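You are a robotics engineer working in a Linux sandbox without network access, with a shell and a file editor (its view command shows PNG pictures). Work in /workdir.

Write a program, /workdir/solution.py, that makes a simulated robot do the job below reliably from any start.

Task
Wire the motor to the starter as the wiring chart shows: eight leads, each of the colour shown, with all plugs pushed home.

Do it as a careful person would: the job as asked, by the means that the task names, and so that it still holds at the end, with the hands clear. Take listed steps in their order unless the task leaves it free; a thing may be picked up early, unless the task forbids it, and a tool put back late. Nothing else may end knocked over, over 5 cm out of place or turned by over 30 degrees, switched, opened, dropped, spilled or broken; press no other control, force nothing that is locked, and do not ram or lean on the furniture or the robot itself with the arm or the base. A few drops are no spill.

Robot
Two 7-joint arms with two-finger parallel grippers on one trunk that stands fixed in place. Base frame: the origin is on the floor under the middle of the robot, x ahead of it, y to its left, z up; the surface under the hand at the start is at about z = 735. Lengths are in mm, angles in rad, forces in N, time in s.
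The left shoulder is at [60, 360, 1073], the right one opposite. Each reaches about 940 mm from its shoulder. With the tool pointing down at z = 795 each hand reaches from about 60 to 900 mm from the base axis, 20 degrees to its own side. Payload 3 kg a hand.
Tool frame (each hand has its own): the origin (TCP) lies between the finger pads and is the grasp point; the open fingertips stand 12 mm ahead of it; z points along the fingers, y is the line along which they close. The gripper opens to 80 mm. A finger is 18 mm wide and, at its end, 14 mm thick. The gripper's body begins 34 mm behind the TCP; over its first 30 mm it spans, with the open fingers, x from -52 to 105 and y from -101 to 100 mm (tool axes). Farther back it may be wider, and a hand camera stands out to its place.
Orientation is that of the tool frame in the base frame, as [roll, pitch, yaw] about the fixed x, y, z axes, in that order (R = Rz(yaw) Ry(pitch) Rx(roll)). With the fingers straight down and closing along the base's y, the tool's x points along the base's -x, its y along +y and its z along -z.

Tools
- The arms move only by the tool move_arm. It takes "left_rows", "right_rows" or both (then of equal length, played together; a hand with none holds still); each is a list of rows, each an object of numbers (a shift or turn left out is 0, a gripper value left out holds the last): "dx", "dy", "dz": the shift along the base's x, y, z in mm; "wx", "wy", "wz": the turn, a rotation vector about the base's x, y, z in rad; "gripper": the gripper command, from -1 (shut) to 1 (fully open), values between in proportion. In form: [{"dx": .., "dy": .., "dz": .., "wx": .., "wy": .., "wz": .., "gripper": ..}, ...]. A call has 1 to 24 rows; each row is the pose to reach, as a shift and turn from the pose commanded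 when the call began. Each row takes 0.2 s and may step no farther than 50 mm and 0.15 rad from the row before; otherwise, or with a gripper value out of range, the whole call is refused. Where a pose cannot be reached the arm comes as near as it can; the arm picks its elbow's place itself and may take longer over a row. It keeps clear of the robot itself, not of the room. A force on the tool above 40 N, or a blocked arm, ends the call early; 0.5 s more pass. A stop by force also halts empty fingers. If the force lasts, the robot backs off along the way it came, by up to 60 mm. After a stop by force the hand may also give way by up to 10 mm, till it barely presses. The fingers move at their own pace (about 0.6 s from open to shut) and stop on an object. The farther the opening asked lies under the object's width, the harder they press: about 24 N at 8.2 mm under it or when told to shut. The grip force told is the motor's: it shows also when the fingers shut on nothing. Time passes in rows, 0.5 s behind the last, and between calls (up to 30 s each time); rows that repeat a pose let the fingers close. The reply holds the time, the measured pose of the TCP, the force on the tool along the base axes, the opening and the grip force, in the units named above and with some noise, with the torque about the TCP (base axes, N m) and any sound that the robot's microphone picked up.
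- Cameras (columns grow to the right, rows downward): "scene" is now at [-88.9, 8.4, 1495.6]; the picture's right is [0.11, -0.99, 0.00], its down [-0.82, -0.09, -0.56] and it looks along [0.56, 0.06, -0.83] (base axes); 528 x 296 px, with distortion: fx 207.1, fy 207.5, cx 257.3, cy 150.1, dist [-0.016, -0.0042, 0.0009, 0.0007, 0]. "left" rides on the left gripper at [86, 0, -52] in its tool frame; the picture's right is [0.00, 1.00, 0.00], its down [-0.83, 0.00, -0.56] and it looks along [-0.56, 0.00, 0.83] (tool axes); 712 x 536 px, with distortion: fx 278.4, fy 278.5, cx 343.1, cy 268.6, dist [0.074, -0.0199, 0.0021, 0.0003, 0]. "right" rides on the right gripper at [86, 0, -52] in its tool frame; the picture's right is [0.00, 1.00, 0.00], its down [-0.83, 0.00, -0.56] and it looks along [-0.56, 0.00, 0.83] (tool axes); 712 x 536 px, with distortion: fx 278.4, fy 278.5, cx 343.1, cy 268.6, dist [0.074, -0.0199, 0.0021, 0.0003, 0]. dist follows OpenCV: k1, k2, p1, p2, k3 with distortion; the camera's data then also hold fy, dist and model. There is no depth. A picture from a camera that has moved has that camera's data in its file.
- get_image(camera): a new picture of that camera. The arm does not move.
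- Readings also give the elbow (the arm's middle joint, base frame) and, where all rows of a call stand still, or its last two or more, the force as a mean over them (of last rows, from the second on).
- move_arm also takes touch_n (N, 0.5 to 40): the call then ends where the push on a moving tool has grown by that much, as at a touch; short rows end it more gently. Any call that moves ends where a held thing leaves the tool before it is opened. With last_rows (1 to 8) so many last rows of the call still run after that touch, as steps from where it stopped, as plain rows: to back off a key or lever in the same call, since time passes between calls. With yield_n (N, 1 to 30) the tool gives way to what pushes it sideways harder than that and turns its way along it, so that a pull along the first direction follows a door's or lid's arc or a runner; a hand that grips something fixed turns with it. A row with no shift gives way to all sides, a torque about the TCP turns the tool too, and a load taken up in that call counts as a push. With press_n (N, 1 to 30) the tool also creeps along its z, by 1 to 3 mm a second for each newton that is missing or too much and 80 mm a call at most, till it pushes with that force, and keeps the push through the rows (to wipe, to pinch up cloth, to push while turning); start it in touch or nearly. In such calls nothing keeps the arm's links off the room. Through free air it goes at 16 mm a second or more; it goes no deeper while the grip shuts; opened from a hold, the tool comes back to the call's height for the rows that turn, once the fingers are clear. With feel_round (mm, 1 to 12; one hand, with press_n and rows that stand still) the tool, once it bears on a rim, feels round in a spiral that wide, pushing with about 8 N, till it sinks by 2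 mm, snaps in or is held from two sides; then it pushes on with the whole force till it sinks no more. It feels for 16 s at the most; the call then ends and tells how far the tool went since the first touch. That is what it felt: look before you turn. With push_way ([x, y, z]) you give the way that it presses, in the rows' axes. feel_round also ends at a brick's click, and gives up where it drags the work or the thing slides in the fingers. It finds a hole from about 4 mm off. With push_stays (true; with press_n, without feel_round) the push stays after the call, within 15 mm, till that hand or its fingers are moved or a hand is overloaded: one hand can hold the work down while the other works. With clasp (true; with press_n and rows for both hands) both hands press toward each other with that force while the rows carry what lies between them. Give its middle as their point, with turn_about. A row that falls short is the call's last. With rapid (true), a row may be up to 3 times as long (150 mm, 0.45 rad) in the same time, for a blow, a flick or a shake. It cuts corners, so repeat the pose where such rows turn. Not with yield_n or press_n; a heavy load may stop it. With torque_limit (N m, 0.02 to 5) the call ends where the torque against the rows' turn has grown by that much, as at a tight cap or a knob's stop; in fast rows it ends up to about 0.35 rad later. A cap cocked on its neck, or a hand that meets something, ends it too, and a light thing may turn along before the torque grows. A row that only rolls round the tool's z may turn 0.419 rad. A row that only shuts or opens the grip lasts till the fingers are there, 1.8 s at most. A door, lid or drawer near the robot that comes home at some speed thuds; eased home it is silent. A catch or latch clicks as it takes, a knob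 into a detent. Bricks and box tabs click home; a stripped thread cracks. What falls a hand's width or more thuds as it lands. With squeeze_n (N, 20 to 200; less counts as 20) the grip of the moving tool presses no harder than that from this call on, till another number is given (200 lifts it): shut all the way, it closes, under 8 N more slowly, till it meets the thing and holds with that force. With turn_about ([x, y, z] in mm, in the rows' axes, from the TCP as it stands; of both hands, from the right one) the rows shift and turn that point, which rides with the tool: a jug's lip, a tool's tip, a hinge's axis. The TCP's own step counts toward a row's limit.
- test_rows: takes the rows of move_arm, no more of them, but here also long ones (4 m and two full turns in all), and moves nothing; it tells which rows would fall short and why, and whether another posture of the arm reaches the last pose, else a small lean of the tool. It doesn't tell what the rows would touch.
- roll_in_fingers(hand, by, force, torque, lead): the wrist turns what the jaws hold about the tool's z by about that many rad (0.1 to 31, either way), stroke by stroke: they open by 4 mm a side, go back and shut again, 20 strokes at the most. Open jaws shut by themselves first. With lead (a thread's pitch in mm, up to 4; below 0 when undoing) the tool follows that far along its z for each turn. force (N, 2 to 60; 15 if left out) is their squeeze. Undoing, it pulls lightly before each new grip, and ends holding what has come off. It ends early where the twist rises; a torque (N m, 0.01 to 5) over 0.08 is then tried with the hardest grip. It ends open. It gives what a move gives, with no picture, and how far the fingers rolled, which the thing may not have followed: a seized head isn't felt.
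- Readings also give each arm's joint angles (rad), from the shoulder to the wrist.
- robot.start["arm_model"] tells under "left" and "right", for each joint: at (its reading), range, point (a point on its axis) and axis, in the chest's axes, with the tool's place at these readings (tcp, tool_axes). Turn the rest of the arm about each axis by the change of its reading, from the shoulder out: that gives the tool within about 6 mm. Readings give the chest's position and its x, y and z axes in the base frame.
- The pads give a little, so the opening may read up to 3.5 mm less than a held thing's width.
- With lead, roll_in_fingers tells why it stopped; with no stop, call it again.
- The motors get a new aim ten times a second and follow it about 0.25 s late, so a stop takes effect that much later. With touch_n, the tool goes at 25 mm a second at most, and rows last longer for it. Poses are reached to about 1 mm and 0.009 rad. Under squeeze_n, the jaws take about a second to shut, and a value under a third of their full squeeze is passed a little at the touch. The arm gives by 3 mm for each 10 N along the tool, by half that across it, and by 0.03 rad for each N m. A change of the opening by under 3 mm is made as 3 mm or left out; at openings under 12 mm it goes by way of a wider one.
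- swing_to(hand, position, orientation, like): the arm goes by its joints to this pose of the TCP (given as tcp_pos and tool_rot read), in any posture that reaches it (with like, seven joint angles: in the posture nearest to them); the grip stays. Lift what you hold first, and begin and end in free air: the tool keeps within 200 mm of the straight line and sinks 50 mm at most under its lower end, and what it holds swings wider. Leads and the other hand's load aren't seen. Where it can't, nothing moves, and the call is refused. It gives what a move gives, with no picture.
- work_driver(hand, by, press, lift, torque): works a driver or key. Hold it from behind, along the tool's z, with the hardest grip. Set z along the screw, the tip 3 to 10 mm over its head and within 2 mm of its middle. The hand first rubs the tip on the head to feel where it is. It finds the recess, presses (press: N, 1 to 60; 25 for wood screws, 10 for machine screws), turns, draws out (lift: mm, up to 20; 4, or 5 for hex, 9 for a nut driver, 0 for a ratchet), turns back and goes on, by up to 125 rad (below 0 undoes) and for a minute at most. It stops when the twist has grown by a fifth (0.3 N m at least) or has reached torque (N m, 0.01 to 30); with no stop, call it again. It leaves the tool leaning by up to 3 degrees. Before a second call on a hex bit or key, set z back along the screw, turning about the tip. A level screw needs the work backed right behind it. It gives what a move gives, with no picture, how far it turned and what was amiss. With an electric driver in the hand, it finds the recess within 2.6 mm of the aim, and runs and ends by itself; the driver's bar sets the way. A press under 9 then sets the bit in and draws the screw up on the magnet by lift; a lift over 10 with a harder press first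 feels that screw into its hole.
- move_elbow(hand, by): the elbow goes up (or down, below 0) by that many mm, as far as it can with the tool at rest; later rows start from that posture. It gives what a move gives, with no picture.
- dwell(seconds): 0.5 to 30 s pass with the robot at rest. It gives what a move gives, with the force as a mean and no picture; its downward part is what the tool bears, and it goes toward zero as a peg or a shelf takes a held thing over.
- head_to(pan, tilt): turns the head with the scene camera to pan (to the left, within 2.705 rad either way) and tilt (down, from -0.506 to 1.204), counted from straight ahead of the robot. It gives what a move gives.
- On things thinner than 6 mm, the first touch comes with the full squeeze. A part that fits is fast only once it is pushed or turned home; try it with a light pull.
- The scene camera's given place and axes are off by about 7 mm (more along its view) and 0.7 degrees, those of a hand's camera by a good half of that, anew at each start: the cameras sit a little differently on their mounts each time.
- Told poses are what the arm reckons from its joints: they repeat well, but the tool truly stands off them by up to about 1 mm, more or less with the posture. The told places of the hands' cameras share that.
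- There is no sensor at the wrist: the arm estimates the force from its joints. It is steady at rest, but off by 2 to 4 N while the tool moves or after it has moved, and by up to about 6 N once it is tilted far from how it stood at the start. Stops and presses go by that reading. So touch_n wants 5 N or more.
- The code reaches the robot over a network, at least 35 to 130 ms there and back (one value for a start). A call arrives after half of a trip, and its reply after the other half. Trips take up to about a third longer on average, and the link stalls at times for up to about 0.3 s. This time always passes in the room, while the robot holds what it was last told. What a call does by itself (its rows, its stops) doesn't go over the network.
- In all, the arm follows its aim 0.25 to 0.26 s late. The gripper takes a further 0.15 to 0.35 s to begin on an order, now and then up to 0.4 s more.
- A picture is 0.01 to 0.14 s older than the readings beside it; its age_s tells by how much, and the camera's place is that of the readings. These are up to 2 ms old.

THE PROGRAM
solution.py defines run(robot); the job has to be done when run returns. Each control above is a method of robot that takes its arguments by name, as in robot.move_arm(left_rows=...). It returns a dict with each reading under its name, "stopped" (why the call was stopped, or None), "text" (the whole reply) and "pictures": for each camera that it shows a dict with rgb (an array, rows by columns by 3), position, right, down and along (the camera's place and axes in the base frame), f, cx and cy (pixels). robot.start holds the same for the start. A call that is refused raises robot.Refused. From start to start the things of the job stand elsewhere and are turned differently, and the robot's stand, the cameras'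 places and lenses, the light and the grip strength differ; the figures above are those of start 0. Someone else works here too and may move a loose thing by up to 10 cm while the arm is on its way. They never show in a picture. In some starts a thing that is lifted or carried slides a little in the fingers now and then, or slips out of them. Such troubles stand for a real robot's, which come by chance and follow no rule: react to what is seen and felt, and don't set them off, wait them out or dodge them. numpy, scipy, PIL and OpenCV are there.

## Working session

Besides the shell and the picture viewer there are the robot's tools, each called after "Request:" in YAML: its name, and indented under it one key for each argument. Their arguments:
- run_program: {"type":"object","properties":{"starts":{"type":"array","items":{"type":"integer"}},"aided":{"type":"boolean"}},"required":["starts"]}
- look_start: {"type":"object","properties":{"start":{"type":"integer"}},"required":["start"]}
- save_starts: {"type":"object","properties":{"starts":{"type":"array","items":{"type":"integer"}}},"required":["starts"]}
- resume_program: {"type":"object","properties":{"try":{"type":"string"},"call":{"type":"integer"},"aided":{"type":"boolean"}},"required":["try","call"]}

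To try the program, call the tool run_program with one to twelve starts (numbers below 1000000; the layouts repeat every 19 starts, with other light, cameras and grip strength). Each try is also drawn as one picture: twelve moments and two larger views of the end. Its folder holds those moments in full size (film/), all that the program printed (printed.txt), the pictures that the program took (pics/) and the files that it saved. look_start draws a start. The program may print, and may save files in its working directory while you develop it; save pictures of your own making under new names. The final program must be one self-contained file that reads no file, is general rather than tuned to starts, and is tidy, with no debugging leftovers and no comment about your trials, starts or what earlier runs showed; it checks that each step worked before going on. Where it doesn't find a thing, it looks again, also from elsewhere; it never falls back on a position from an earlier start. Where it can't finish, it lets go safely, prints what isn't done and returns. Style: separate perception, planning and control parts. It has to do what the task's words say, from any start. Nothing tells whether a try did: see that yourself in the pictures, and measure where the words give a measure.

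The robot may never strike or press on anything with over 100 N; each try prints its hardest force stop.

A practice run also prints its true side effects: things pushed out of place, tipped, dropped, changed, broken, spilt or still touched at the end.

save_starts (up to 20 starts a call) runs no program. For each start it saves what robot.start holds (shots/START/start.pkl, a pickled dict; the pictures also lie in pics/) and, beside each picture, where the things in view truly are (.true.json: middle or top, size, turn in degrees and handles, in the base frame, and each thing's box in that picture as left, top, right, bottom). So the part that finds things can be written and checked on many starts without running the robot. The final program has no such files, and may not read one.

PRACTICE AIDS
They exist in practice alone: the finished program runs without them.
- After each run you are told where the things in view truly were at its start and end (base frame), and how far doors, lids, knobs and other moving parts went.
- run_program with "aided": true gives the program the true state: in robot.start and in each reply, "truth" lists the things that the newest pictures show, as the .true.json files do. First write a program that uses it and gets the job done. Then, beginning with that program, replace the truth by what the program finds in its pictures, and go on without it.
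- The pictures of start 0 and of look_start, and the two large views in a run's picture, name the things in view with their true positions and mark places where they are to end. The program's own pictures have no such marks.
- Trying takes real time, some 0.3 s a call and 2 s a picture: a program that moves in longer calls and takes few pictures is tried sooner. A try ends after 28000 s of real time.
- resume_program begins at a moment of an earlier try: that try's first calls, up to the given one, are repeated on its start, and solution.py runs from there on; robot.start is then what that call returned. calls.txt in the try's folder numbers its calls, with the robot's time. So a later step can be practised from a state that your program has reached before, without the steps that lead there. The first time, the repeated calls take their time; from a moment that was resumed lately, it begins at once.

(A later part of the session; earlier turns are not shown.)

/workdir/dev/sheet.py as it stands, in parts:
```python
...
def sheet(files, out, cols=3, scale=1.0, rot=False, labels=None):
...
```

Request:
run_program:
  starts: [300,301,302,303,304,305,306,307,308,309,310,311]

```text
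start 300: the program ran to its end; ended at 1295 s after 955 calls; force stops 0; side effects: none; picture: runs/040_start300/film.png
truly, at the start (base frame, mm): red patch lead middle [468.0, 301.0, 738.0]; red plug middle [569.0, 364.0, 741.0], turned 104.0 degrees; red plug middle [587.0, 294.0, 741.0], turned 104.0 degrees; yellow patch lead middle [479.0, -315.0, 738.0]; yellow plug middle [599.0, -331.0, 741.0], turned 63.0 degrees; yellow plug middle [566.0, -395.0, 741.0], turned 63.0 degrees; blue patch lead middle [495.0, 199.0, 738.0]; blue plug middle [607.0, 239.0, 741.0], turned 92.0 degrees; blue plug middle [610.0, 167.0, 741.0], turned 92.0 degrees; yellow patch lead middle [510.0, 102.0, 738.0]; yellow plug middle [626.0, 131.0, 741.0], turned 86.0 degrees; yellow plug middle [622.0, 59.0, 741.0], turned 86.0 degrees; blue patch lead middle [455.0, -181.0, 738.0]; blue plug middle [533.0, -100.0, 741.0], turned 112.0 degrees; blue plug middle [582.0, -165.0, 741.0], turned 113.0 degrees; red patch lead middle [417.0, -206.0, 737.0]
truly, at the end (base frame, mm): red patch lead middle [569.0, 148.0, 750.0]; red plug middle [661.0, 19.0, 769.0], turned 89.0 degrees; yellow patch lead middle [576.0, 39.0, 757.0]; yellow plug middle [660.0, 182.0, 769.0], turned 91.0 degrees; yellow plug middle [660.0, -101.0, 769.0], turned 89.0 degrees; blue patch lead middle [569.0, 88.0, 751.0]; blue plug middle [660.0, 212.0, 769.0], turned 91.0 degrees; blue plug middle [661.0, -41.0, 769.0], turned 89.0 degrees; yellow patch lead middle [569.0, 117.0, 750.0]; yellow plug middle [659.0, 242.0, 769.0], turned 91.0 degrees; yellow plug middle [661.0, -11.0, 769.0], turned 89.0 degrees; blue patch lead middle [578.0, 10.0, 751.0]; blue plug middle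 [660.0, 152.0, 769.0], turned 91.0 degrees; blue plug middle [660.0, -131.0, 769.0], turned 89.0 degrees; red patch lead middle [557.0, 24.0, 750.0]; red plug middle [660.0, 122.0, 769.0], turned 90.0 degrees
All eight leads are wired as the chart shows, with all plugs home.

start 301: the program ran to its end; ended at 1294 s after 952 calls; force stops 0; side effects: none; picture: runs/040_start301/film.png
truly, at the start (base frame, mm): red patch lead middle [435.0, 384.0, 738.0]; red plug middle [550.0, 417.0, 741.0], turned 88.0 degrees; red plug middle [548.0, 345.0, 741.0], turned 88.0 degrees; yellow patch lead middle [352.0, -361.0, 735.0]; yellow plug middle [447.0, -290.0, 741.0], turned 109.0 degrees; yellow plug middle [470.0, -357.0, 741.0], turned 109.0 degrees; blue patch lead middle [422.0, 247.0, 738.0]; blue plug middle [526.0, 306.0, 741.0], turned 102.0 degrees; blue plug middle [541.0, 236.0, 741.0], turned 102.0 degrees; yellow patch lead middle [430.0, 139.0, 738.0]; yellow plug middle [530.0, 191.0, 741.0], turned 99.0 degrees; yellow plug middle [554.0, 124.0, 741.0], turned 94.0 degrees; blue patch lead middle [401.0, -91.0, 737.0]; blue plug middle [512.0, -47.0, 741.0], turned 94.0 degrees; blue plug middle [517.0, -119.0, 741.0], turned 94.0 degrees; red patch lead middle [372.0, -177.0, 737.0]
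truly, at the end (base frame, mm): red patch lead middle [519.0, 196.0, 750.0]; red plug middle [611.0, 69.0, 769.0], turned 89.0 degrees; yellow patch lead middle [527.0, 90.0, 754.0]; yellow plug middle [610.0, -51.0, 769.0], turned 89.0 degrees; blue patch lead middle [527.0, 62.0, 753.0]; blue plug middle [610.0, 202.0, 769.0], turned 90.0 degrees; blue plug middle [610.0, -81.0, 769.0], turned 89.0 degrees; yellow patch lead middle [519.0, 166.0, 751.0]; yellow plug middle [609.0, 292.0, 769.0], turned 90.0 degrees; yellow plug middle [611.0, 39.0, 769.0], turned 89.0 degrees; blue patch lead middle [517.0, 136.0, 756.0]; blue plug middle [610.0, 262.0, 769.0], turned 90.0 degrees; blue plug middle [611.0, 9.0, 769.0], turned 89.0 degrees; red patch lead middle [507.0, 75.0, 751.0]; red plug middle [610.0, 172.0, 769.0], turned 90.0 degrees; red plug middle [610.0, -21.0, 769.0], turned 89.0 degrees
All eight leads are wired as the chart shows, with all plugs home.

start 302: the program ran to its end; ended at 1258 s after 936 calls; force stops 0; side effects: none; picture: runs/040_start302/film.png
truly, at the start (base frame, mm): red patch lead middle [454.0, 317.0, 738.0]; red plug middle [574.0, 316.0, 741.0], turned 72.0 degrees; red plug middle [552.0, 247.0, 741.0], turned 72.0 degrees; yellow patch lead middle [446.0, -471.0, 738.0]; yellow plug middle [520.0, -377.0, 741.0], turned 124.0 degrees; yellow plug middle [560.0, -437.0, 741.0], turned 124.0 degrees; blue patch lead middle [431.0, 164.0, 738.0]; blue plug middle [545.0, 197.0, 741.0], turned 88.0 degrees; blue plug middle [543.0, 125.0, 741.0], turned 88.0 degrees; yellow patch lead middle [445.0, 59.0, 738.0]; yellow plug middle [563.0, 81.0, 741.0], turned 83.0 degrees; yellow plug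 middle [554.0, 9.0, 741.0], turned 83.0 degrees; blue patch lead middle [437.0, -188.0, 738.0]; blue plug middle [545.0, -137.0, 741.0], turned 98.0 degrees; blue plug middle [555.0, -208.0, 741.0], turned 98.0 degrees; red patch lead middle [420.0, -279.0, 738.0]
truly, at the end (base frame, mm): red patch lead middle [518.0, 95.0, 752.0]; red plug middle [609.0, 222.0, 769.0], turned 90.0 degrees; red plug middle [612.0, -31.0, 769.0], turned 89.0 degrees; yellow patch lead middle [526.0, -8.0, 758.0]; yellow plug middle [610.0, 132.0, 769.0], turned 90.0 degrees; yellow plug middle [611.0, -151.0, 769.0], turned 89.0 degrees; blue patch lead middle [519.0, 36.0, 750.0]; blue plug middle [610.0, 162.0, 769.0], turned 91.0 degrees; blue plug middle [611.0, -91.0, 769.0], turned 89.0 degrees; yellow patch lead middle [520.0, 66.0, 748.0]; yellow plug middle [609.0, 192.0, 769.0], turned 91.0 degrees; yellow plug middle [612.0, -61.0, 769.0], turned 89.0 degrees; blue patch lead middle [528.0, -39.0, 750.0]; blue plug middle [610.0, 102.0, 769.0], turned 91.0 degrees; blue plug middle [610.0, -181.0, 769.0], turned 88.0 degrees; red patch lead middle [507.0, -25.0, 750.0]
All eight leads are wired as the chart shows, with all plugs home.

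start 303: the program ran to its end; ended at 1239 s after 894 calls; force stops 0; side effects: none; picture: runs/040_start303/film.png
truly, at the start (base frame, mm): red patch lead middle [465.0, 352.0, 738.0]; red plug middle [582.0, 372.0, 741.0], turned 83.0 degrees; red plug middle [573.0, 301.0, 741.0], turned 83.0 degrees; yellow patch lead middle [467.0, -284.0, 738.0]; yellow plug middle [581.0, -250.0, 741.0], turned 89.0 degrees; yellow plug middle [580.0, -322.0, 741.0], turned 89.0 degrees; blue patch lead middle [461.0, 189.0, 738.0]; blue plug middle [580.0, 242.0, 741.0], turned 105.0 degrees; blue plug middle [568.0, 162.0, 741.0], turned 94.0 degrees; yellow patch lead middle [448.0, 94.0, 737.0]; yellow plug middle [556.0, 120.0, 741.0], turned 83.0 degrees; yellow plug middle [567.0, 51.0, 741.0], turned 83.0 degrees; blue patch lead middle [429.0, -69.0, 739.0]; blue plug middle [548.0, -85.0, 741.0], turned 63.0 degrees; blue plug middle [514.0, -154.0, 741.0], turned 64.0 degrees; red patch lead middle [465.0, -150.0, 738.0]
truly, at the end (base frame, mm): red patch lead middle [569.0, 145.0, 751.0]; red plug middle [661.0, 19.0, 769.0], turned 89.0 degrees; yellow patch lead middle [567.0, 114.0, 755.0]; yellow plug middle [659.0, 242.0, 769.0], turned 90.0 degrees; yellow plug middle [661.0, -11.0, 769.0], turned 90.0 degrees; blue patch lead middle [578.0, 11.0, 751.0]; blue plug middle [660.0, 152.0, 769.0], turned 91.0 degrees; blue plug middle [660.0, -131.0, 769.0], turned 89.0 degrees; yellow patch lead middle [578.0, 41.0, 752.0]; yellow plug middle [660.0, 182.0, 769.0], turned 91.0 degrees; yellow plug middle [660.0, -101.0, 769.0], turned 89.0 degrees; blue patch lead middle [568.0, 84.0, 754.0]; blue plug middle [660.0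, 212.0, 769.0], turned 91.0 degrees; blue plug middle [661.0, -41.0, 769.0], turned 89.0 degrees; red patch lead middle [557.0, 24.0, 751.0]; red plug middle [660.0, 122.0, 769.0], turned 91.0 degrees
All eight leads are wired as the chart shows, with all plugs home.

start 304: the program ran to its end; ended at 1262 s after 939 calls; force stops 0; side effects: none; picture: runs/040_start304/film.png
truly, at the start (base frame, mm): red patch lead middle [355.0, 338.0, 739.0]; red plug middle [467.0, 382.0, 741.0], turned 94.0 degrees; red plug middle [471.0, 310.0, 741.0], turned 94.0 degrees; yellow patch lead middle [289.0, -204.0, 733.0]; yellow plug middle [395.0, -148.0, 741.0], turned 100.0 degrees; yellow plug middle [407.0, -219.0, 741.0], turned 100.0 degrees; blue patch lead middle [392.0, 290.0, 738.0]; blue plug middle [498.0, 344.0, 741.0], turned 99.0 degrees; blue plug middle [510.0, 273.0, 741.0], turned 99.0 degrees; yellow patch lead middle [374.0, 180.0, 738.0]; yellow plug middle [484.0, 227.0, 741.0], turned 96.0 degrees; yellow plug middle [491.0, 156.0, 741.0], turned 96.0 degrees; blue patch lead middle [323.0, -6.0, 737.0]; blue plug middle [410.0, 78.0, 741.0], turned 116.0 degrees; blue plug middle [440.0, 12.0, 741.0], turned 116.0 degrees; red patch lead middle [401.0, -122.0, 738.0]
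truly, at the end (base frame, mm): red patch lead middle [469.0, 245.0, 749.0]; red plug middle [559.0, 369.0, 769.0], turned 92.0 degrees; red plug middle [562.0, 119.0, 769.0], turned 89.0 degrees; yellow patch lead middle [477.0, 137.0, 753.0]; yellow plug middle [561.0, -1.0, 769.0], turned 89.0 degrees; blue patch lead middle [469.0, 185.0, 749.0]; blue plug middle [562.0, 59.0, 769.0], turned 89.0 degrees; yellow patch lead middle [468.0, 214.0, 751.0]; yellow plug middle [560.0, 339.0, 769.0], turned 93.0 degrees; yellow plug middle [562.0, 89.0, 769.0], turned 89.0 degrees; blue patch lead middle [479.0, 109.0, 751.0]; blue plug middle [563.0, 249.0, 769.0], turned 93.0 degrees; blue plug middle [561.0, -31.0, 769.0], turned 89.0 degrees; red patch lead middle [459.0, 125.0, 751.0]; red plug middle [565.0, 220.0, 769.0], turned 92.0 degrees; red plug middle [561.0, 29.0, 769.0], turned 89.0 degrees
All eight leads are wired as the chart shows, with all plugs home.

start 305: the program ran to its end; ended at 1191 s after 922 calls; force stops 0; side effects: none; picture: runs/040_start305/film.png
truly, at the start (base frame, mm): red patch lead middle [442.0, 394.0, 738.0]; red plug middle [573.0, 386.0, 741.0], turned 72.0 degrees; red plug middle [508.0, 291.0, 741.0], turned 52.0 degrees; yellow patch lead middle [406.0, -271.0, 736.0]; yellow plug middle [524.0, -249.0, 741.0], turned 83.0 degrees; yellow plug middle [515.0, -320.0, 741.0], turned 83.0 degrees; blue patch lead middle [514.0, 311.0, 738.0]; blue plug middle [628.0, 347.0, 741.0], turned 90.0 degrees; blue plug middle [627.0, 275.0, 741.0], turned 90.0 degrees; yellow patch lead middle [461.0, 200.0, 738.0]; yellow plug middle [576.0, 233.0, 741.0], turned 88.0 degrees; yellow plug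 middle [574.0, 161.0, 741.0], turned 88.0 degrees; blue patch lead middle [429.0, -80.0, 738.0]; blue plug middle [500.0, 15.0, 741.0], turned 124.0 degrees; blue plug middle [543.0, -43.0, 741.0], turned 127.0 degrees; red patch lead middle [449.0, -90.0, 739.0]
truly, at the end (base frame, mm): red patch lead middle [569.0, 244.0, 750.0]; red plug middle [661.0, 119.0, 769.0], turned 89.0 degrees; yellow patch lead middle [576.0, 139.0, 758.0]; yellow plug middle [660.0, -1.0, 769.0], turned 89.0 degrees; blue patch lead middle [569.0, 185.0, 749.0]; blue plug middle [661.0, 59.0, 769.0], turned 89.0 degrees; yellow patch lead middle [569.0, 216.0, 751.0]; yellow plug middle [661.0, 89.0, 769.0], turned 89.0 degrees; blue patch lead middle [577.0, 111.0, 755.0]; blue plug middle [660.0, 252.0, 769.0], turned 91.0 degrees; blue plug middle [660.0, -31.0, 769.0], turned 89.0 degrees; red patch lead middle [557.0, 125.0, 749.0]; red plug middle [660.0, 222.0, 769.0], turned 90.0 degrees; red plug middle [660.0, 29.0, 769.0], turned 89.0 degrees; green patch lead middle [568.0, 67.0, 752.0]; green plug middle [660.0, 192.0, 769.0], turned 90.0 degrees
All eight leads are wired as the chart shows, with all plugs home.

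start 306: the program ran to its end; ended at 1349 s after 968 calls; force stops 0; side effects: none; picture: runs/040_start306/film.png
truly, at the start (base frame, mm): red patch lead middle [392.0, 282.0, 738.0]; red plug middle [512.0, 303.0, 741.0], turned 82.0 degrees; red plug middle [497.0, 232.0, 741.0], turned 87.0 degrees; yellow patch lead middle [400.0, -410.0, 738.0]; yellow plug middle [513.0, -370.0, 741.0], turned 92.0 degrees; yellow plug middle [515.0, -442.0, 741.0], turned 92.0 degrees; blue patch lead middle [414.0, 161.0, 738.0]; blue plug middle [527.0, 197.0, 741.0], turned 90.0 degrees; blue plug middle [527.0, 125.0, 741.0], turned 90.0 degrees; yellow patch lead middle [329.0, 112.0, 738.0]; yellow plug middle [439.0, 161.0, 741.0], turned 100.0 degrees; yellow plug middle [444.0, 91.0, 741.0], turned 97.0 degrees; blue patch lead middle [370.0, -182.0, 738.0]; blue plug middle [481.0, -138.0, 741.0], turned 94.0 degrees; blue plug middle [487.0, -209.0, 741.0], turned 94.0 degrees; red patch lead middle [381.0, -297.0, 738.0]
truly, at the end (base frame, mm): red patch lead middle [467.0, 95.0, 755.0]; red plug middle [559.0, 222.0, 769.0], turned 91.0 degrees; red plug middle [561.0, -31.0, 769.0], turned 90.0 degrees; yellow patch lead middle [468.0, 64.0, 752.0]; yellow plug middle [559.0, 192.0, 769.0], turned 91.0 degrees; yellow plug middle [560.0, -61.0, 769.0], turned 89.0 degrees; blue patch lead middle [470.0, 37.0, 748.0]; blue plug middle [560.0, 162.0, 769.0], turned 91.0 degrees; blue plug middle [560.0, -91.0, 769.0], turned 89.0 degrees; yellow patch lead middle [478.0, -11.0, 752.0]; yellow plug middle [560.0, 132.0, 769.0], turned 91.0 degrees; yellow plug middle [560.0, -151.0, 769.0], turned 89.0 degrees; blue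 patch lead middle [478.0, -40.0, 750.0]; blue plug middle [560.0, 102.0, 769.0], turned 91.0 degrees; blue plug middle [560.0, -181.0, 769.0], turned 89.0 degrees; red patch lead middle [457.0, -24.0, 750.0]
All eight leads are wired as the chart shows, with all plugs home.

start 307: the program ran to its end; ended at 1224 s after 952 calls; force stops 0; side effects: none; picture: runs/040_start307/film.png
truly, at the start (base frame, mm): red patch lead middle [340.0, 338.0, 738.0]; red plug middle [453.0, 374.0, 741.0], turned 90.0 degrees; red plug middle [454.0, 302.0, 741.0], turned 90.0 degrees; yellow patch lead middle [319.0, -261.0, 738.0]; yellow plug middle [437.0, -246.0, 741.0], turned 80.0 degrees; yellow plug middle [424.0, -317.0, 741.0], turned 80.0 degrees; blue patch lead middle [342.0, 233.0, 738.0]; blue plug middle [461.0, 242.0, 741.0], turned 77.0 degrees; blue plug middle [444.0, 172.0, 741.0], turned 77.0 degrees; yellow patch lead middle [350.0, 82.0, 738.0]; yellow plug middle [460.0, 128.0, 741.0], turned 95.0 degrees; yellow plug middle [467.0, 57.0, 741.0], turned 95.0 degrees; blue patch lead middle [327.0, -131.0, 738.0]; blue plug middle [439.0, -91.0, 741.0], turned 92.0 degrees; blue plug middle [443.0, -163.0, 741.0], turned 92.0 degrees; red patch lead middle [327.0, -147.0, 738.0]
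truly, at the end (base frame, mm): red patch lead middle [419.0, 147.0, 750.0]; red plug middle [509.0, 272.0, 769.0], turned 91.0 degrees; red plug middle [511.0, 19.0, 769.0], turned 89.0 degrees; yellow patch lead middle [426.0, 40.0, 756.0]; yellow plug middle [510.0, 182.0, 769.0], turned 90.0 degrees; yellow plug middle [510.0, -101.0, 769.0], turned 89.0 degrees; blue patch lead middle [419.0, 85.0, 751.0]; blue plug middle [509.0, 212.0, 769.0], turned 90.0 degrees; blue plug middle [511.0, -41.0, 769.0], turned 89.0 degrees; yellow patch lead middle [419.0, 116.0, 749.0]; yellow plug middle [509.0, 242.0, 769.0], turned 90.0 degrees; yellow plug middle [511.0, -11.0, 769.0], turned 89.0 degrees; blue patch lead middle [428.0, 11.0, 751.0]; blue plug middle [510.0, 152.0, 769.0], turned 90.0 degrees; blue plug middle [510.0, -131.0, 769.0], turned 89.0 degrees; red patch lead middle [407.0, 25.0, 749.0]
All eight leads are wired as the chart shows, with all plugs home.

start 308: the program ran to its end; ended at 1333 s after 1024 calls; force stops 0; side effects: none; picture: runs/040_start308/film.png
truly, at the start (base frame, mm): red patch lead middle [338.0, 341.0, 739.0]; red plug middle [450.0, 383.0, 741.0], turned 93.0 degrees; red plug middle [454.0, 311.0, 741.0], turned 93.0 degrees; yellow patch lead middle [360.0, -268.0, 738.0]; yellow plug middle [478.0, -246.0, 741.0], turned 83.0 degrees; yellow plug middle [469.0, -318.0, 741.0], turned 83.0 degrees; blue patch lead middle [386.0, 306.0, 738.0]; blue plug middle [501.0, 340.0, 741.0], turned 89.0 degrees; blue plug middle [499.0, 268.0, 741.0], turned 89.0 degrees; yellow patch lead middle [390.0, 170.0, 738.0]; yellow plug middle [492.0, 232.0, 741.0], turned 103.0 degrees; yellow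 plug middle [509.0, 162.0, 741.0], turned 103.0 degrees; blue patch lead middle [377.0, -42.0, 738.0]; blue plug middle [491.0, -7.0, 741.0], turned 89.0 degrees; blue plug middle [490.0, -79.0, 741.0], turned 89.0 degrees; red patch lead middle [290.0, -151.0, 733.0]
truly, at the end (base frame, mm): red patch lead middle [458.0, 126.0, 749.0]; red plug middle [561.0, 221.0, 769.0], turned 91.0 degrees; red plug middle [563.0, 30.0, 769.0], turned 88.0 degrees; yellow patch lead middle [476.0, 140.0, 760.0]; yellow plug middle [562.0, 0.0, 769.0], turned 88.0 degrees; blue patch lead middle [484.0, 105.0, 750.0]; blue plug middle [561.0, -30.0, 769.0], turned 89.0 degrees; yellow patch lead middle [471.0, 214.0, 749.0]; yellow plug middle [565.0, 90.0, 769.0], turned 88.0 degrees; blue patch lead middle [470.0, 186.0, 750.0]; blue plug middle [564.0, 60.0, 769.0], turned 88.0 degrees; red patch lead middle [473.0, 249.0, 755.0]; red plug middle [566.0, 120.0, 769.0], turned 88.0 degrees; green patch lead middle [468.0, 69.0, 752.0]; green plug middle [561.0, 191.0, 769.0], turned 91.0 degrees; green plug middle [560.0, -60.0, 769.0], turned 88.0 degrees
All eight leads are wired as the chart shows, with all plugs home.

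start 309: the program ran to its end; ended at 1327 s after 984 calls; force stops 0; side effects: none; picture: runs/040_start309/film.png
truly, at the start (base frame, mm): red patch lead middle [454.0, 351.0, 739.0]; red plug middle [556.0, 410.0, 741.0], turned 104.0 degrees; red plug middle [572.0, 353.0, 741.0], turned 106.0 degrees; yellow patch lead middle [451.0, -337.0, 738.0]; yellow plug middle [559.0, -287.0, 741.0], turned 97.0 degrees; yellow plug middle [568.0, -359.0, 741.0], turned 97.0 degrees; blue patch lead middle [436.0, 273.0, 739.0]; blue plug middle [548.0, 289.0, 741.0], turned 78.0 degrees; blue plug middle [550.0, 232.0, 741.0], turned 87.0 degrees; yellow patch lead middle [432.0, 132.0, 738.0]; yellow plug middle [546.0, 169.0, 741.0], turned 90.0 degrees; yellow plug middle [547.0, 97.0, 741.0], turned 90.0 degrees; blue patch lead middle [386.0, -32.0, 739.0]; blue plug middle [503.0, -52.0, 741.0], turned 60.0 degrees; blue plug middle [469.0, -119.0, 741.0], turned 65.0 degrees; red patch lead middle [465.0, -115.0, 738.0]
truly, at the end (base frame, mm): red patch lead middle [520.0, 198.0, 752.0]; red plug middle [611.0, 69.0, 769.0], turned -91.0 degrees; yellow patch lead middle [518.0, 164.0, 753.0]; yellow plug middle [611.0, 39.0, 769.0], turned 89.0 degrees; blue patch lead middle [527.0, 61.0, 753.0]; blue plug middle [610.0, 202.0, 769.0], turned 91.0 degrees; blue plug middle [610.0, -81.0, 769.0], turned 89.0 degrees; yellow patch lead middle [526.0, 90.0, 755.0]; yellow plug middle [610.0, 232.0, 769.0], turned 90.0 degrees; yellow plug middle [610.0, -51.0, 769.0], turned 89.0 degrees; blue patch lead middle [518.0, 134.0, 752.0]; blue plug middle [610.0, 9.0, 769.0], turned 89.0 degrees; red patch lead middle [508.0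, 75.0, 748.0]; red plug middle [610.0, 172.0, 769.0], turned 90.0 degrees; red plug middle [610.0, -21.0, 769.0], turned 89.0 degrees; green patch lead middle [518.0, 16.0, 752.0]
Trying again: something is in the fingers' way.
All eight leads are wired as the chart shows, with all plugs home.

start 310: the program ran to its end; ended at 1181 s after 903 calls; force stops 0; side effects: none; picture: runs/040_start310/film.png
truly, at the start (base frame, mm): red patch lead middle [428.0, 308.0, 738.0]; red plug middle [548.0, 311.0, 741.0], turned 74.0 degrees; red plug middle [528.0, 242.0, 741.0], turned 74.0 degrees; yellow patch lead middle [430.0, -465.0, 738.0]; yellow plug middle [512.0, -378.0, 741.0], turned 119.0 degrees; yellow plug middle [547.0, -441.0, 741.0], turned 119.0 degrees; blue patch lead middle [459.0, 172.0, 738.0]; blue plug middle [574.0, 205.0, 741.0], turned 88.0 degrees; blue plug middle [572.0, 133.0, 741.0], turned 88.0 degrees; yellow patch lead middle [444.0, 45.0, 738.0]; yellow plug middle [553.0, 93.0, 741.0], turned 96.0 degrees; yellow plug middle [561.0, 21.0, 741.0], turned 96.0 degrees; blue patch lead middle [391.0, -164.0, 737.0]; blue plug middle [505.0, -129.0, 741.0], turned 90.0 degrees; blue plug middle [505.0, -200.0, 741.0], turned 90.0 degrees; red patch lead middle [372.0, -299.0, 737.0]
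truly, at the end (base frame, mm): red patch lead middle [519.0, 96.0, 750.0]; red plug middle [609.0, 222.0, 769.0], turned 90.0 degrees; red plug middle [611.0, -31.0, 769.0], turned 89.0 degrees; yellow patch lead middle [526.0, -10.0, 758.0]; yellow plug middle [610.0, 132.0, 769.0], turned 90.0 degrees; yellow plug middle [610.0, -151.0, 769.0], turned 89.0 degrees; blue patch lead middle [518.0, 37.0, 752.0]; blue plug middle [610.0, 162.0, 769.0], turned 90.0 degrees; blue plug middle [611.0, -91.0, 769.0], turned 89.0 degrees; yellow patch lead middle [519.0, 66.0, 749.0]; yellow plug middle [609.0, 192.0, 769.0], turned 90.0 degrees; yellow plug middle [611.0, -61.0, 769.0], turned 89.0 degrees; blue patch lead middle [528.0, -39.0, 751.0]; blue plug middle [610.0, 102.0, 769.0], turned 90.0 degrees; blue plug middle [610.0, -181.0, 769.0], turned 89.0 degrees; red patch lead middle [507.0, -25.0, 750.0]
All eight leads are wired as the chart shows, with all plugs home.

start 311: the program ran to its end; ended at 1347 s after 1027 calls; force stops 0; side effects: none; picture: runs/040_start311/film.png
truly, at the start (base frame, mm): red patch lead middle [455.0, 181.0, 738.0]; red plug middle [564.0, 234.0, 741.0], turned 99.0 degrees; red plug middle [572.0, 162.0, 741.0], turned 98.0 degrees; yellow patch lead middle [388.0, -454.0, 737.0]; yellow plug middle [499.0, -409.0, 741.0], turned 94.0 degrees; yellow plug middle [504.0, -481.0, 741.0], turned 94.0 degrees; blue patch lead middle [453.0, 165.0, 738.0]; blue plug middle [579.0, 199.0, 741.0], turned 89.0 degrees; blue plug middle [554.0, 127.0, 741.0], turned 97.0 degrees; yellow patch lead middle [365.0, 130.0, 739.0]; yellow plug middle [483.0, 162.0, 741.0], turned 95.0 degrees; yellow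 plug middle [474.0, 84.0, 741.0], turned 84.0 degrees; blue patch lead middle [366.0, -211.0, 736.0]; blue plug middle [469.0, -151.0, 741.0], turned 103.0 degrees; blue plug middle [485.0, -220.0, 741.0], turned 103.0 degrees; red patch lead middle [463.0, -295.0, 738.0]
truly, at the end (base frame, mm): red patch lead middle [519.0, 96.0, 751.0]; red plug middle [609.0, 222.0, 769.0], turned 90.0 degrees; red plug middle [613.0, -30.0, 769.0], turned 89.0 degrees; yellow patch lead middle [526.0, -10.0, 756.0]; yellow plug middle [610.0, 132.0, 769.0], turned 91.0 degrees; yellow plug middle [611.0, -150.0, 769.0], turned 89.0 degrees; blue patch lead middle [519.0, 36.0, 750.0]; blue plug middle [610.0, 162.0, 769.0], turned 90.0 degrees; blue plug middle [612.0, -90.0, 769.0], turned 88.0 degrees; yellow patch lead middle [519.0, 66.0, 752.0]; yellow plug middle [610.0, 192.0, 769.0], turned 91.0 degrees; yellow plug middle [613.0, -60.0, 769.0], turned 88.0 degrees; blue patch lead middle [526.0, -38.0, 755.0]; blue plug middle [610.0, 102.0, 769.0], turned 91.0 degrees; blue plug middle [610.0, -180.0, 769.0], turned 89.0 degrees; red patch lead middle [508.0, -24.0, 748.0]
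All eight leads are wired as the chart shows, with all plugs home.
```

```bash
cd /workdir && ls runs | tail -30 && ls runs/040_start300 runs/040_start300/film && ls runs/040_start300/pics | tail -12 && wc -l solution.py
```

```text
037_start206
037_start207
037_start208
037_start209
038_start100
038_start110
039_start112
039_start113
039_start114
039_start115
039_start116
039_start117
039_start118
039_start119
039_start120
039_start121
039_start122
039_start123
040_start300
040_start301
040_start302
040_start303
040_start304
040_start305
040_start306
040_start307
040_start308
040_start309
040_start310
040_start311
runs/040_start300:
calls.txt
film
film.png
pics
printed.txt
solution.py

runs/040_start300/film:
00_0s.png
01_49s.png
02_86s.png
03_142s.png
04_203s.png
05_318s.png
06_445s.png
07_644s.png
08_753s.png
09_928s.png
10_1086s.png
11_1295s.png
979_left.json
979_left.png
982_left.json
982_left.png
985_left.json
985_left.png
988_left.json
988_left.png
991_left.json
991_left.png
997_right.json
997_right.png
1579 solution.py
```

```bash
cd /workdir && cat dev/sheet.py && for s in 300 304 309; do echo == $s; cat runs/040_start$s/printed.txt | tail -12; done
```

```text
import sys, cv2, numpy as np
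def sheet(files, out, cols=3, scale=1.0, rot=False, labels=None):
    ims=[]
    for i,f in enumerate(files):
        im=cv2.imread(f) if isinstance(f,str) else f
        if rot: im=cv2.rotate(im,cv2.ROTATE_180)
        im=cv2.resize(im,None,fx=scale,fy=scale,interpolation=cv2.INTER_AREA if scale<1 else cv2.INTER_CUBIC)
        cv2.putText(im,str(labels[i] if labels else i),(5,20),cv2.FONT_HERSHEY_SIMPLEX,0.6,(0,255,255),2)
        ims.append(im)
    h=max(i.shape[0] for i in ims); w=max(i.shape[1] for i in ims)
    rows=(len(ims)+cols-1)//cols
    S=np.zeros((rows*h,cols*w,3),np.uint8)
    for k,im in enumerate(ims):
        S[k//cols*h:k//cols*h+im.shape[0],k%cols*w:k%cols*w+im.shape[1]]=im
    cv2.imwrite(out,S)
== 300
All eight leads are wired as the chart shows, with all plugs home.
== 304
All eight leads are wired as the chart shows, with all plugs home.
== 309
Trying again: something is in the fingers' way.
All eight leads are wired as the chart shows, with all plugs home.
```

View /workdir/runs/040_start304/film.png

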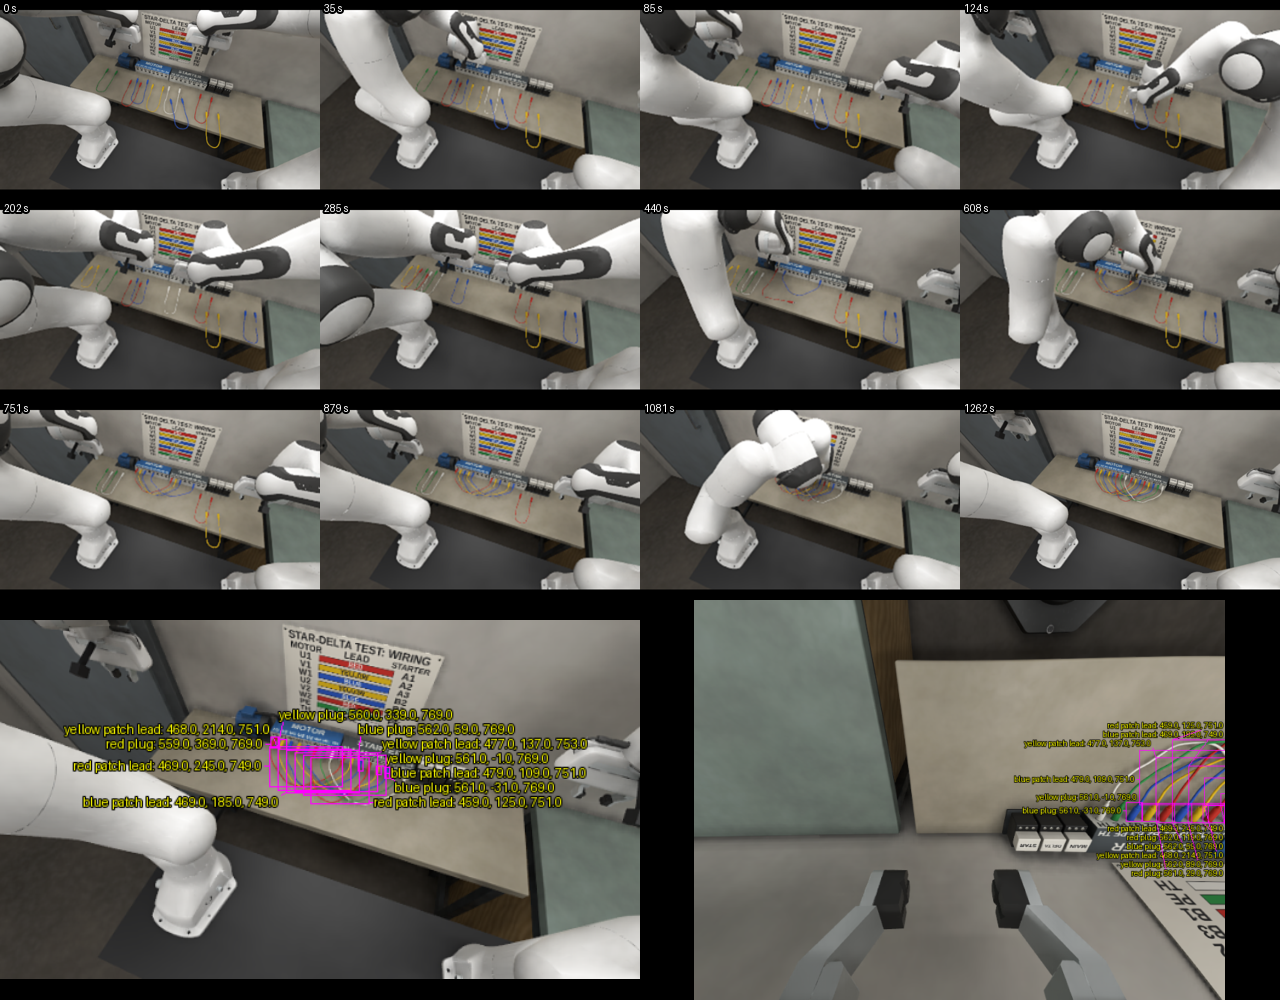

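```bash
cd /workdir && cmp solution.py runs/040_start300/solution.py && echo same && python3 -c "
import cv2,glob
for f in ['runs/040_start304/film.png']+glob.glob('runs/040_start304/film/11*'):
    print(f,cv2.imread(f).shape)
"; tail -25 runs/040_start304/calls.txt | cut -c1-150; cat src/80_job.py
```

```text
same
runs/040_start304/film.png (1000, 1280, 3)
runs/040_start304/film/11_1262s.png (400, 640, 3)
915 1233.5 s move_arm
916 1234.6 s dwell
917 1234.7 s get_image
918 1236.0 s move_arm
919 1237.1 s dwell
920 1237.3 s get_image
921 1238.4 s move_arm
922 1239.5 s dwell
923 1239.6 s get_image
924 1241.3 s move_arm
925 1245.6 s move_arm
926 1250.2 s move_arm
927 1251.3 s dwell
928 1251.4 s get_image
929 1252.5 s move_arm
930 1253.7 s dwell
931 1253.8 s get_image
932 1254.9 s move_arm
933 1256.0 s dwell
934 1256.2 s get_image
935 1257.2 s move_arm
936 1258.4 s dwell
937 1258.5 s get_image
938 1259.4 s move_arm
939 1262.0 s move_arm
# ----------------------------------------------------------------------------- the job

SEARCH_PITCH = np.radians(25)
SEARCH_POSES = ((1, 60.0), (-1, 60.0), (1, 250.0), (-1, -150.0))    # this or the other hand, y in the base frame
CALIBRATION_POSES = ((-170, 110, 150, 0, 10, 0), (-100, 110, 60, 0, 0, 0), (-130, 160, 90, -25, 0, 0),
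                     (-130, 80, 90, 25, 0, 0), (-110, 110, 140, 0, -20, 0), (-140, 110, 130, 0, 0, 18),
                     (-140, 110, 130, 0, 0, -18), (-28, 127, 121, 0, 0, 0))   # x, y, z, yaw, pitch, roll
MOST_STEPS, MOST_HARD_STOPS = 70, 6


class Job:
    def __init__(self, robot):
        self.rig = Rig(robot)
        self.panel = None
        self.planner = None
        self.home = set()
        self.steps = 0

    def call(self, side):
        """Sends the other hand out of the way and gives this one."""
        hand, other = self.rig.arms[::side]
        other.withdraw()
        return hand

    # getting to know the bench

    def find_boxes(self, side):
        """For each box, the rough frame in which it stands as in SOCKETS."""
        for looking_side, y in SEARCH_POSES:
            hand = self.call(looking_side * side)
            place = hand.calibration.to_bench([380, y, TABLE_HEIGHT + 215])
            hand.move(place, hand_axes(pitch=SEARCH_PITCH), opening=80)
            if frames := find_socket_rows(View(hand.picture(), Calibration())):
                return np.array(frames) + TABLE_HEIGHT * np.append(Z, 0)
        raise Mishap("the sockets were not found")

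    def calibrate_hand(self, side, own):
        """Calibrates a hand's camera on the box on its side, in that box's frame; gives the box."""
        for shift in (0, 25, -20):
            frames = self.find_boxes(side)
            hand = self.call(side)
            hand.calibration = Calibration(bench=frames[own])
            pictures = []
            for x, y, z, *angles in CALIBRATION_POSES:
                hand.move([x, side * (y - shift), z], hand_axes(*np.radians(angles)), opening=80)
                pictures.append(hand.picture())
            fitted = calibrate(pictures, frames, own)
            note("cal", hand.name, fitted and (fitted.mount[:3], np.degrees(fitted.mount[3:]), fitted.bench[:3], np.degrees(fitted.bench[3])))  #DEV
            if fitted:
                hand.calibration = replace(fitted, gains=white_balance(View(pictures[0], fitted), BOXES[own]))
                return Box(BOXES[own], View(pictures[-1], hand.calibration))
        raise Mishap(f"the {hand.name} camera could not be calibrated")

    def calibrate_hands(self):
        """Calibrates both hands and brings them and the boxes into the bench frame."""
        boxes = self.calibrate_hand(1, 0), self.calibrate_hand(-1, 1)
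        x, y, _, yaw = bench_frame([hand.calibration.bench for hand in self.rig.arms])
        for hand, box in zip(self.rig.arms, boxes):
            own = hand.calibration
            hand.calibration = replace(own, bench=np.array([x, y, own.bench[2], yaw]))
            box.put(hand.calibration.to_bench(own.to_base(box.middle)), own.bench[3] - yaw)
            note("boxpose", box.pose[:2], np.degrees(box.yaw))  #DEV
        self.panel = Panel(*boxes)

    def find_lost_boxes(self):
        for side, box in ((1, self.panel.motor), (-1, self.panel.starter)):
            for across in (0, 70, -70):
                if box.lost:
                    hand = self.call(side)
                    hand.move(box.middle + [-200, across, 180], hand_axes(pitch=SEARCH_PITCH), opening=80)
                    box.search(hand.view())

    def read_wires(self):
        for side, x, z in ((1, -60, 345), (-1, -60, 345), (1, -100, 355), (-1, -30, 335)):
            hand = self.call(side)
            hand.move([x, 0, z], hand_axes(pitch=np.radians(45)), opening=80)
            wires = read_chart(hand.view(), self.panel.motor, self.panel.starter)
            hand.move([-130, side * 150, 300], hand_axes())
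            note("chart", wires and [(w.colour, w.motor, w.starter) for w in wires])  #DEV
            if wires:
                return wires
        return None

    def overview(self, shift=0.0):
        """Pictures of the whole table, each hand looking at its own half."""
        views = []
        for hand in self.rig.arms:
            if hand.twisted:
                self.call(hand.side).untwist()
        for y in (420.0, 150.0):
            places = {hand: hand.reach.within(np.array([-190.0, hand.side * y + shift, 245])) for hand in self.rig.arms}
            self.rig.play({hand.name: hand.rows([(place, hand_axes())], opening=80) for hand, place in places.items()})
            views += [hand.view() for hand in self.rig.arms]
        return views

    def set_up(self):
        for _ in range(2):
            self.calibrate_hands()
            if wires := self.read_wires():
                reaches = [hand.reach for hand in self.rig.arms]
                self.planner = Planner(wires, reaches, self.panel, find_table_top(self.overview()))
                return
        raise Mishap("the chart could not be read")

    # wiring

    def choose_step(self):
        """Looks the table over, from elsewhere again if need be, until a step is found."""
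        for shift in (0.0, 60.0, -60.0):
            table = TableMap(self.overview(shift), self.panel, (-400, 0), (-660, 660))
            if step := self.planner.next_step(table, last_resort=shift < 0):
                note("STEP", step.side, show(step.plug) if step.plug else step.grip, "->", step.socket, step.route[-1:] , "cost", step.cost)  #DEV
                return step
        raise Mishap("no lead that is still needed was found within reach")

    def check(self, side, socket):
        """Notes whether a socket has a plug and whether that is home; one that stands out is pressed in."""
        hand, box = self.call(side), self.panel.box_of(socket)
        self.home.discard(socket)
        try:
            for tolerance in (SNUG, HOME_TOLERANCE, np.inf):
                seen = hand.inspect(box, socket, self.planner.colours[socket])
                if seen is None:
                    self.planner.plugged.discard(socket)
                    return
                self.planner.plugged.add(socket)
                if seen[1] < tolerance:
                    break
                hand.press_home(*seen)
            if seen[1] < HOME_TOLERANCE:
                self.home.add(socket)
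        except Mishap as mishap:
            print(f"Socket {socket + 1} from the left could not be checked: {mishap}.")
            note("MISHAP check", mishap)  #DEV
            hand.let_go(max(hand.gap, 16))
            self.find_lost_boxes()

    def pick_up(self, hand, step):
        if step.plug is None:
            hand.take_cable(step.grip)
        elif step.plug.socket is None:
            hand.take(step.plug, step.grip, self.panel, self.planner.top)
        else:
            hand.unplug(self.panel.box_of(step.plug.socket), step.plug.socket, step.plug.colour)

    def carry_out(self, hand, step):
        self.pick_up(hand, step)
        if step.route:
            hand.lay(step.far_end, step.route)
        else:
            hand.lift()
        if step.socket is None:
            hand.put_down()
        else:
            hand.plug_in(self.panel.box_of(step.socket), step.socket)
            self.planner.plugged.add(step.socket)

    def recover(self, hand, step):
        """Frees the hand after a mishap: a whole lead is laid aside, a second plug is put back."""
        if hand.held:
            hand.rise(105)
            with suppress(Mishap):
                if step.way_out:
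                    hand.lay(hand.position - 120 * X, step.way_out)
                else:
                    hand.go([(step.grip.place + 100 * Z, step.grip.axes)], step=20)
        if hand.held or step.plug is None:
            hand.put_down()
        else:
            hand.let_go(max(hand.gap, 16))
        self.find_lost_boxes()

    def attempt(self, step):
        """Carries a step out as far as it goes and looks at what has come of it."""
        self.steps += 1
        if self.steps > MOST_STEPS or self.rig.hard_stops > MOST_HARD_STOPS:
            raise Mishap("too many steps have gone wrong")
        hand = self.call(step.side)
        try:
            self.carry_out(hand, step)
            self.planner.learn(step, worked=True)
        except Mishap as mishap:
            print(f"Trying again: {mishap}.")
            note("MISHAP", mishap)  #DEV
            self.planner.learn(step, worked=False)
            self.recover(hand, step)
        for socket in step.sockets:
            self.check(step.side, socket)

    def wire_up(self):
        """Takes step after step until every socket has a plug."""
        while len(self.planner.plugged) < len(SOCKETS):
            self.attempt(self.choose_step())

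    def check_all(self):
        """Looks at every plug once more and seats anew those that stand out."""
        for socket in sorted(self.planner.plugged):
            step = self.planner.reseating_step(socket)
            self.check(step.side, socket)
            if socket in self.planner.plugged - self.home:
                self.attempt(step)

    def run(self):
        try:
            self.set_up()
            for _ in range(3):
                self.wire_up()
                self.check_all()
                if len(self.home) == len(SOCKETS):
                    break
        except (Mishap, self.rig.robot.Refused) as trouble:
            print(f"Giving up: {trouble}.")
        for hand in self.rig.arms:
            if hand.held:
                hand.put_down()
            hand.withdraw()
        missing = [socket + 1 for socket in range(len(SOCKETS)) if socket not in self.home]
        print(f"Not done: no plug is home in sockets {missing}, counted from the left." if missing
              else "All eight leads are wired as the chart shows, with all plugs home.")


def run(robot):
    Job(robot).run()
```

```bash
cd /workdir && for s in 300 304 309; do ls runs/040_start$s/pics/*.png | xargs -n1 basename | sort -n | tail -18 | tr '\n' ' '; echo; done; ls runs/040_start304/pics | wc -l
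```

```text
951_left.png 964_left.png 967_left.png 970_left.png 973_left.png 976_left.png 979_left.png 982_left.png 985_left.png 988_left.png 991_left.png 997_right.png 1000_right.png 1003_right.png 1006_right.png 1009_right.png 1012_right.png 1015_right.png 
936_right.png 946_right.png 951_left.png 954_left.png 957_left.png 960_left.png 963_left.png 966_left.png 969_left.png 972_left.png 975_left.png 978_left.png 981_left.png 984_left.png 989_right.png 992_right.png 995_right.png 998_right.png 
985_left.png 994_left.png 997_left.png 1000_left.png 1003_left.png 1006_left.png 1009_left.png 1012_left.png 1015_left.png 1018_left.png 1021_left.png 1024_left.png 1027_left.png 1032_right.png 1035_right.png 1038_right.png 1041_right.png 1044_right.png 
420
```

```bash
cd /workdir && cat > /tmp/endsheet.py <<'EOF'
import sys, glob, os, cv2, numpy as np
sys.path.insert(0,'dev')
from sheet import sheet
def make(run, starts, out):
    ims=[];labs=[]
    for s in starts:
        fs=sorted(glob.glob(f'runs/{run}_start{s}/pics/*.png'),key=lambda f:int(os.path.basename(f).split('_')[0]))
        last=fs[-16:]
        for k in (3,12):
            im=cv2.rotate(cv2.imread(last[k]),cv2.ROTATE_180)
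            ims.append(im); labs.append(f'{s} '+os.path.basename(last[k]))
    return ims,labs
if __name__=='__main__':
    ims,labs=make(sys.argv[1],[int(a) for a in sys.argv[3:]],sys.argv[2])
    sheet(ims,sys.argv[2],2,1.0,False,labs)
EOF
python3 /tmp/endsheet.py 040 /tmp/end_a.png 300 301
```

```text
(no output)
```

View /tmp/end_a.png

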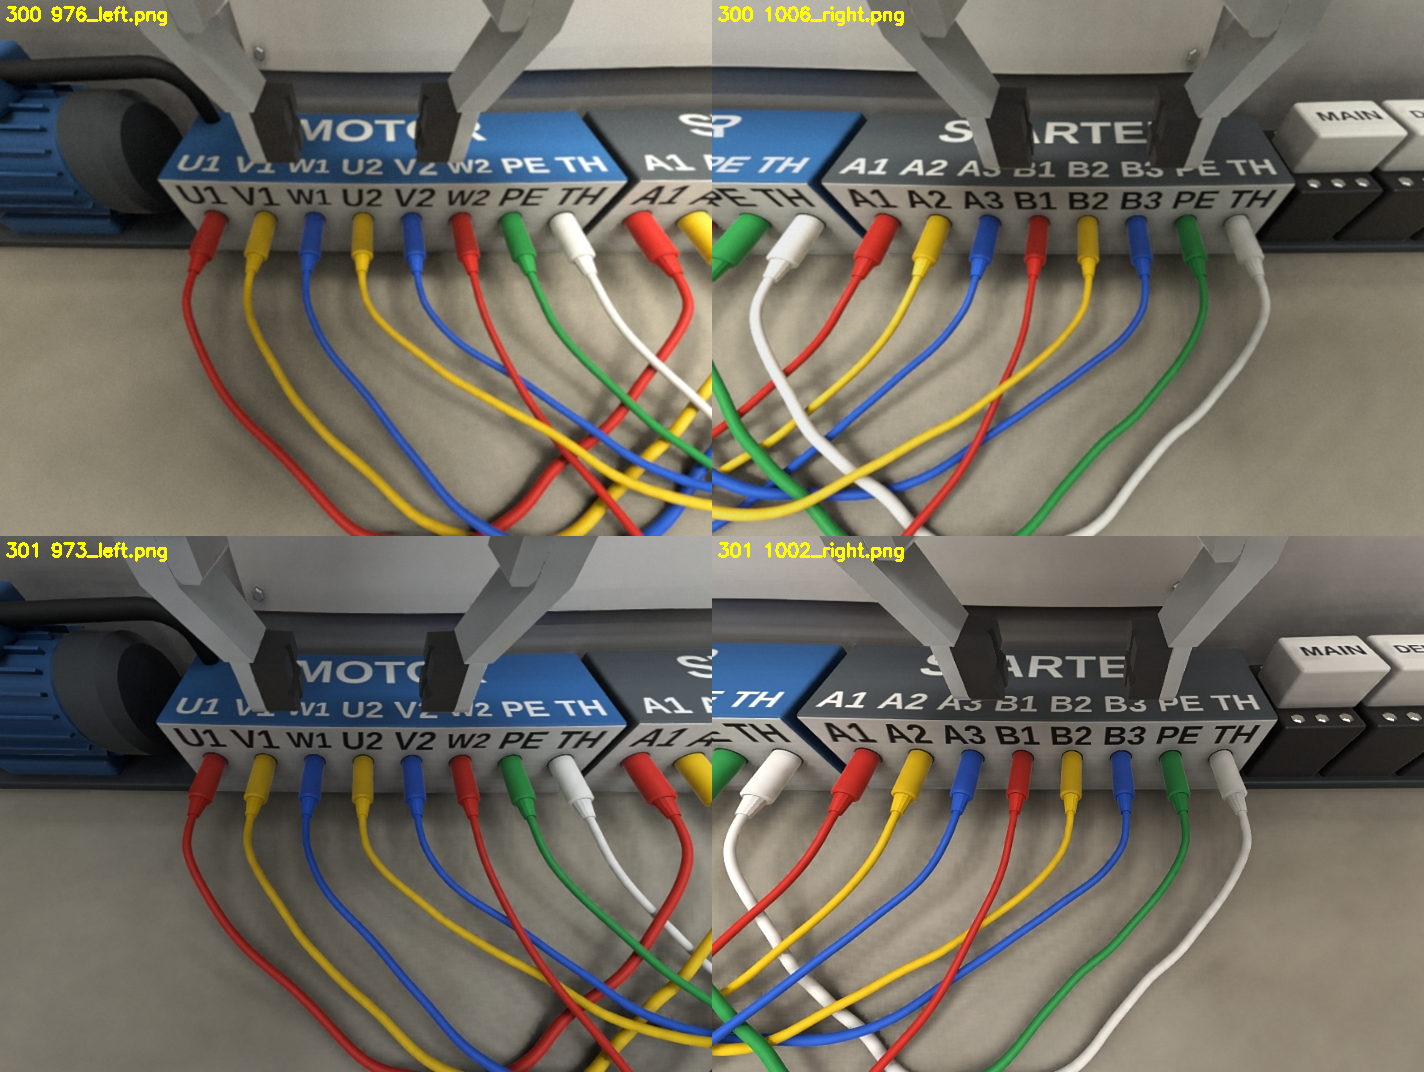

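```bash
cd /workdir && cat > /tmp/bands.py <<'EOF'
import sys
sys.path.insert(0,'/tmp'); sys.path.insert(0,'dev')
from endsheet import make
from sheet import sheet
run,out=sys.argv[1:3]
ims,labs=make(run,[int(a) for a in sys.argv[3:]],out)
ims=[im[165:335,70:660].copy() for im in ims]
sheet(ims,out,2,1.3,False,[l.split()[0] for l in labs])
EOF
python3 /tmp/bands.py 040 /tmp/end_b.png 302 303 304 305 306; python3 /tmp/bands.py 040 /tmp/end_c.png 307 308 309 310 311
```

```text
(no output)
```

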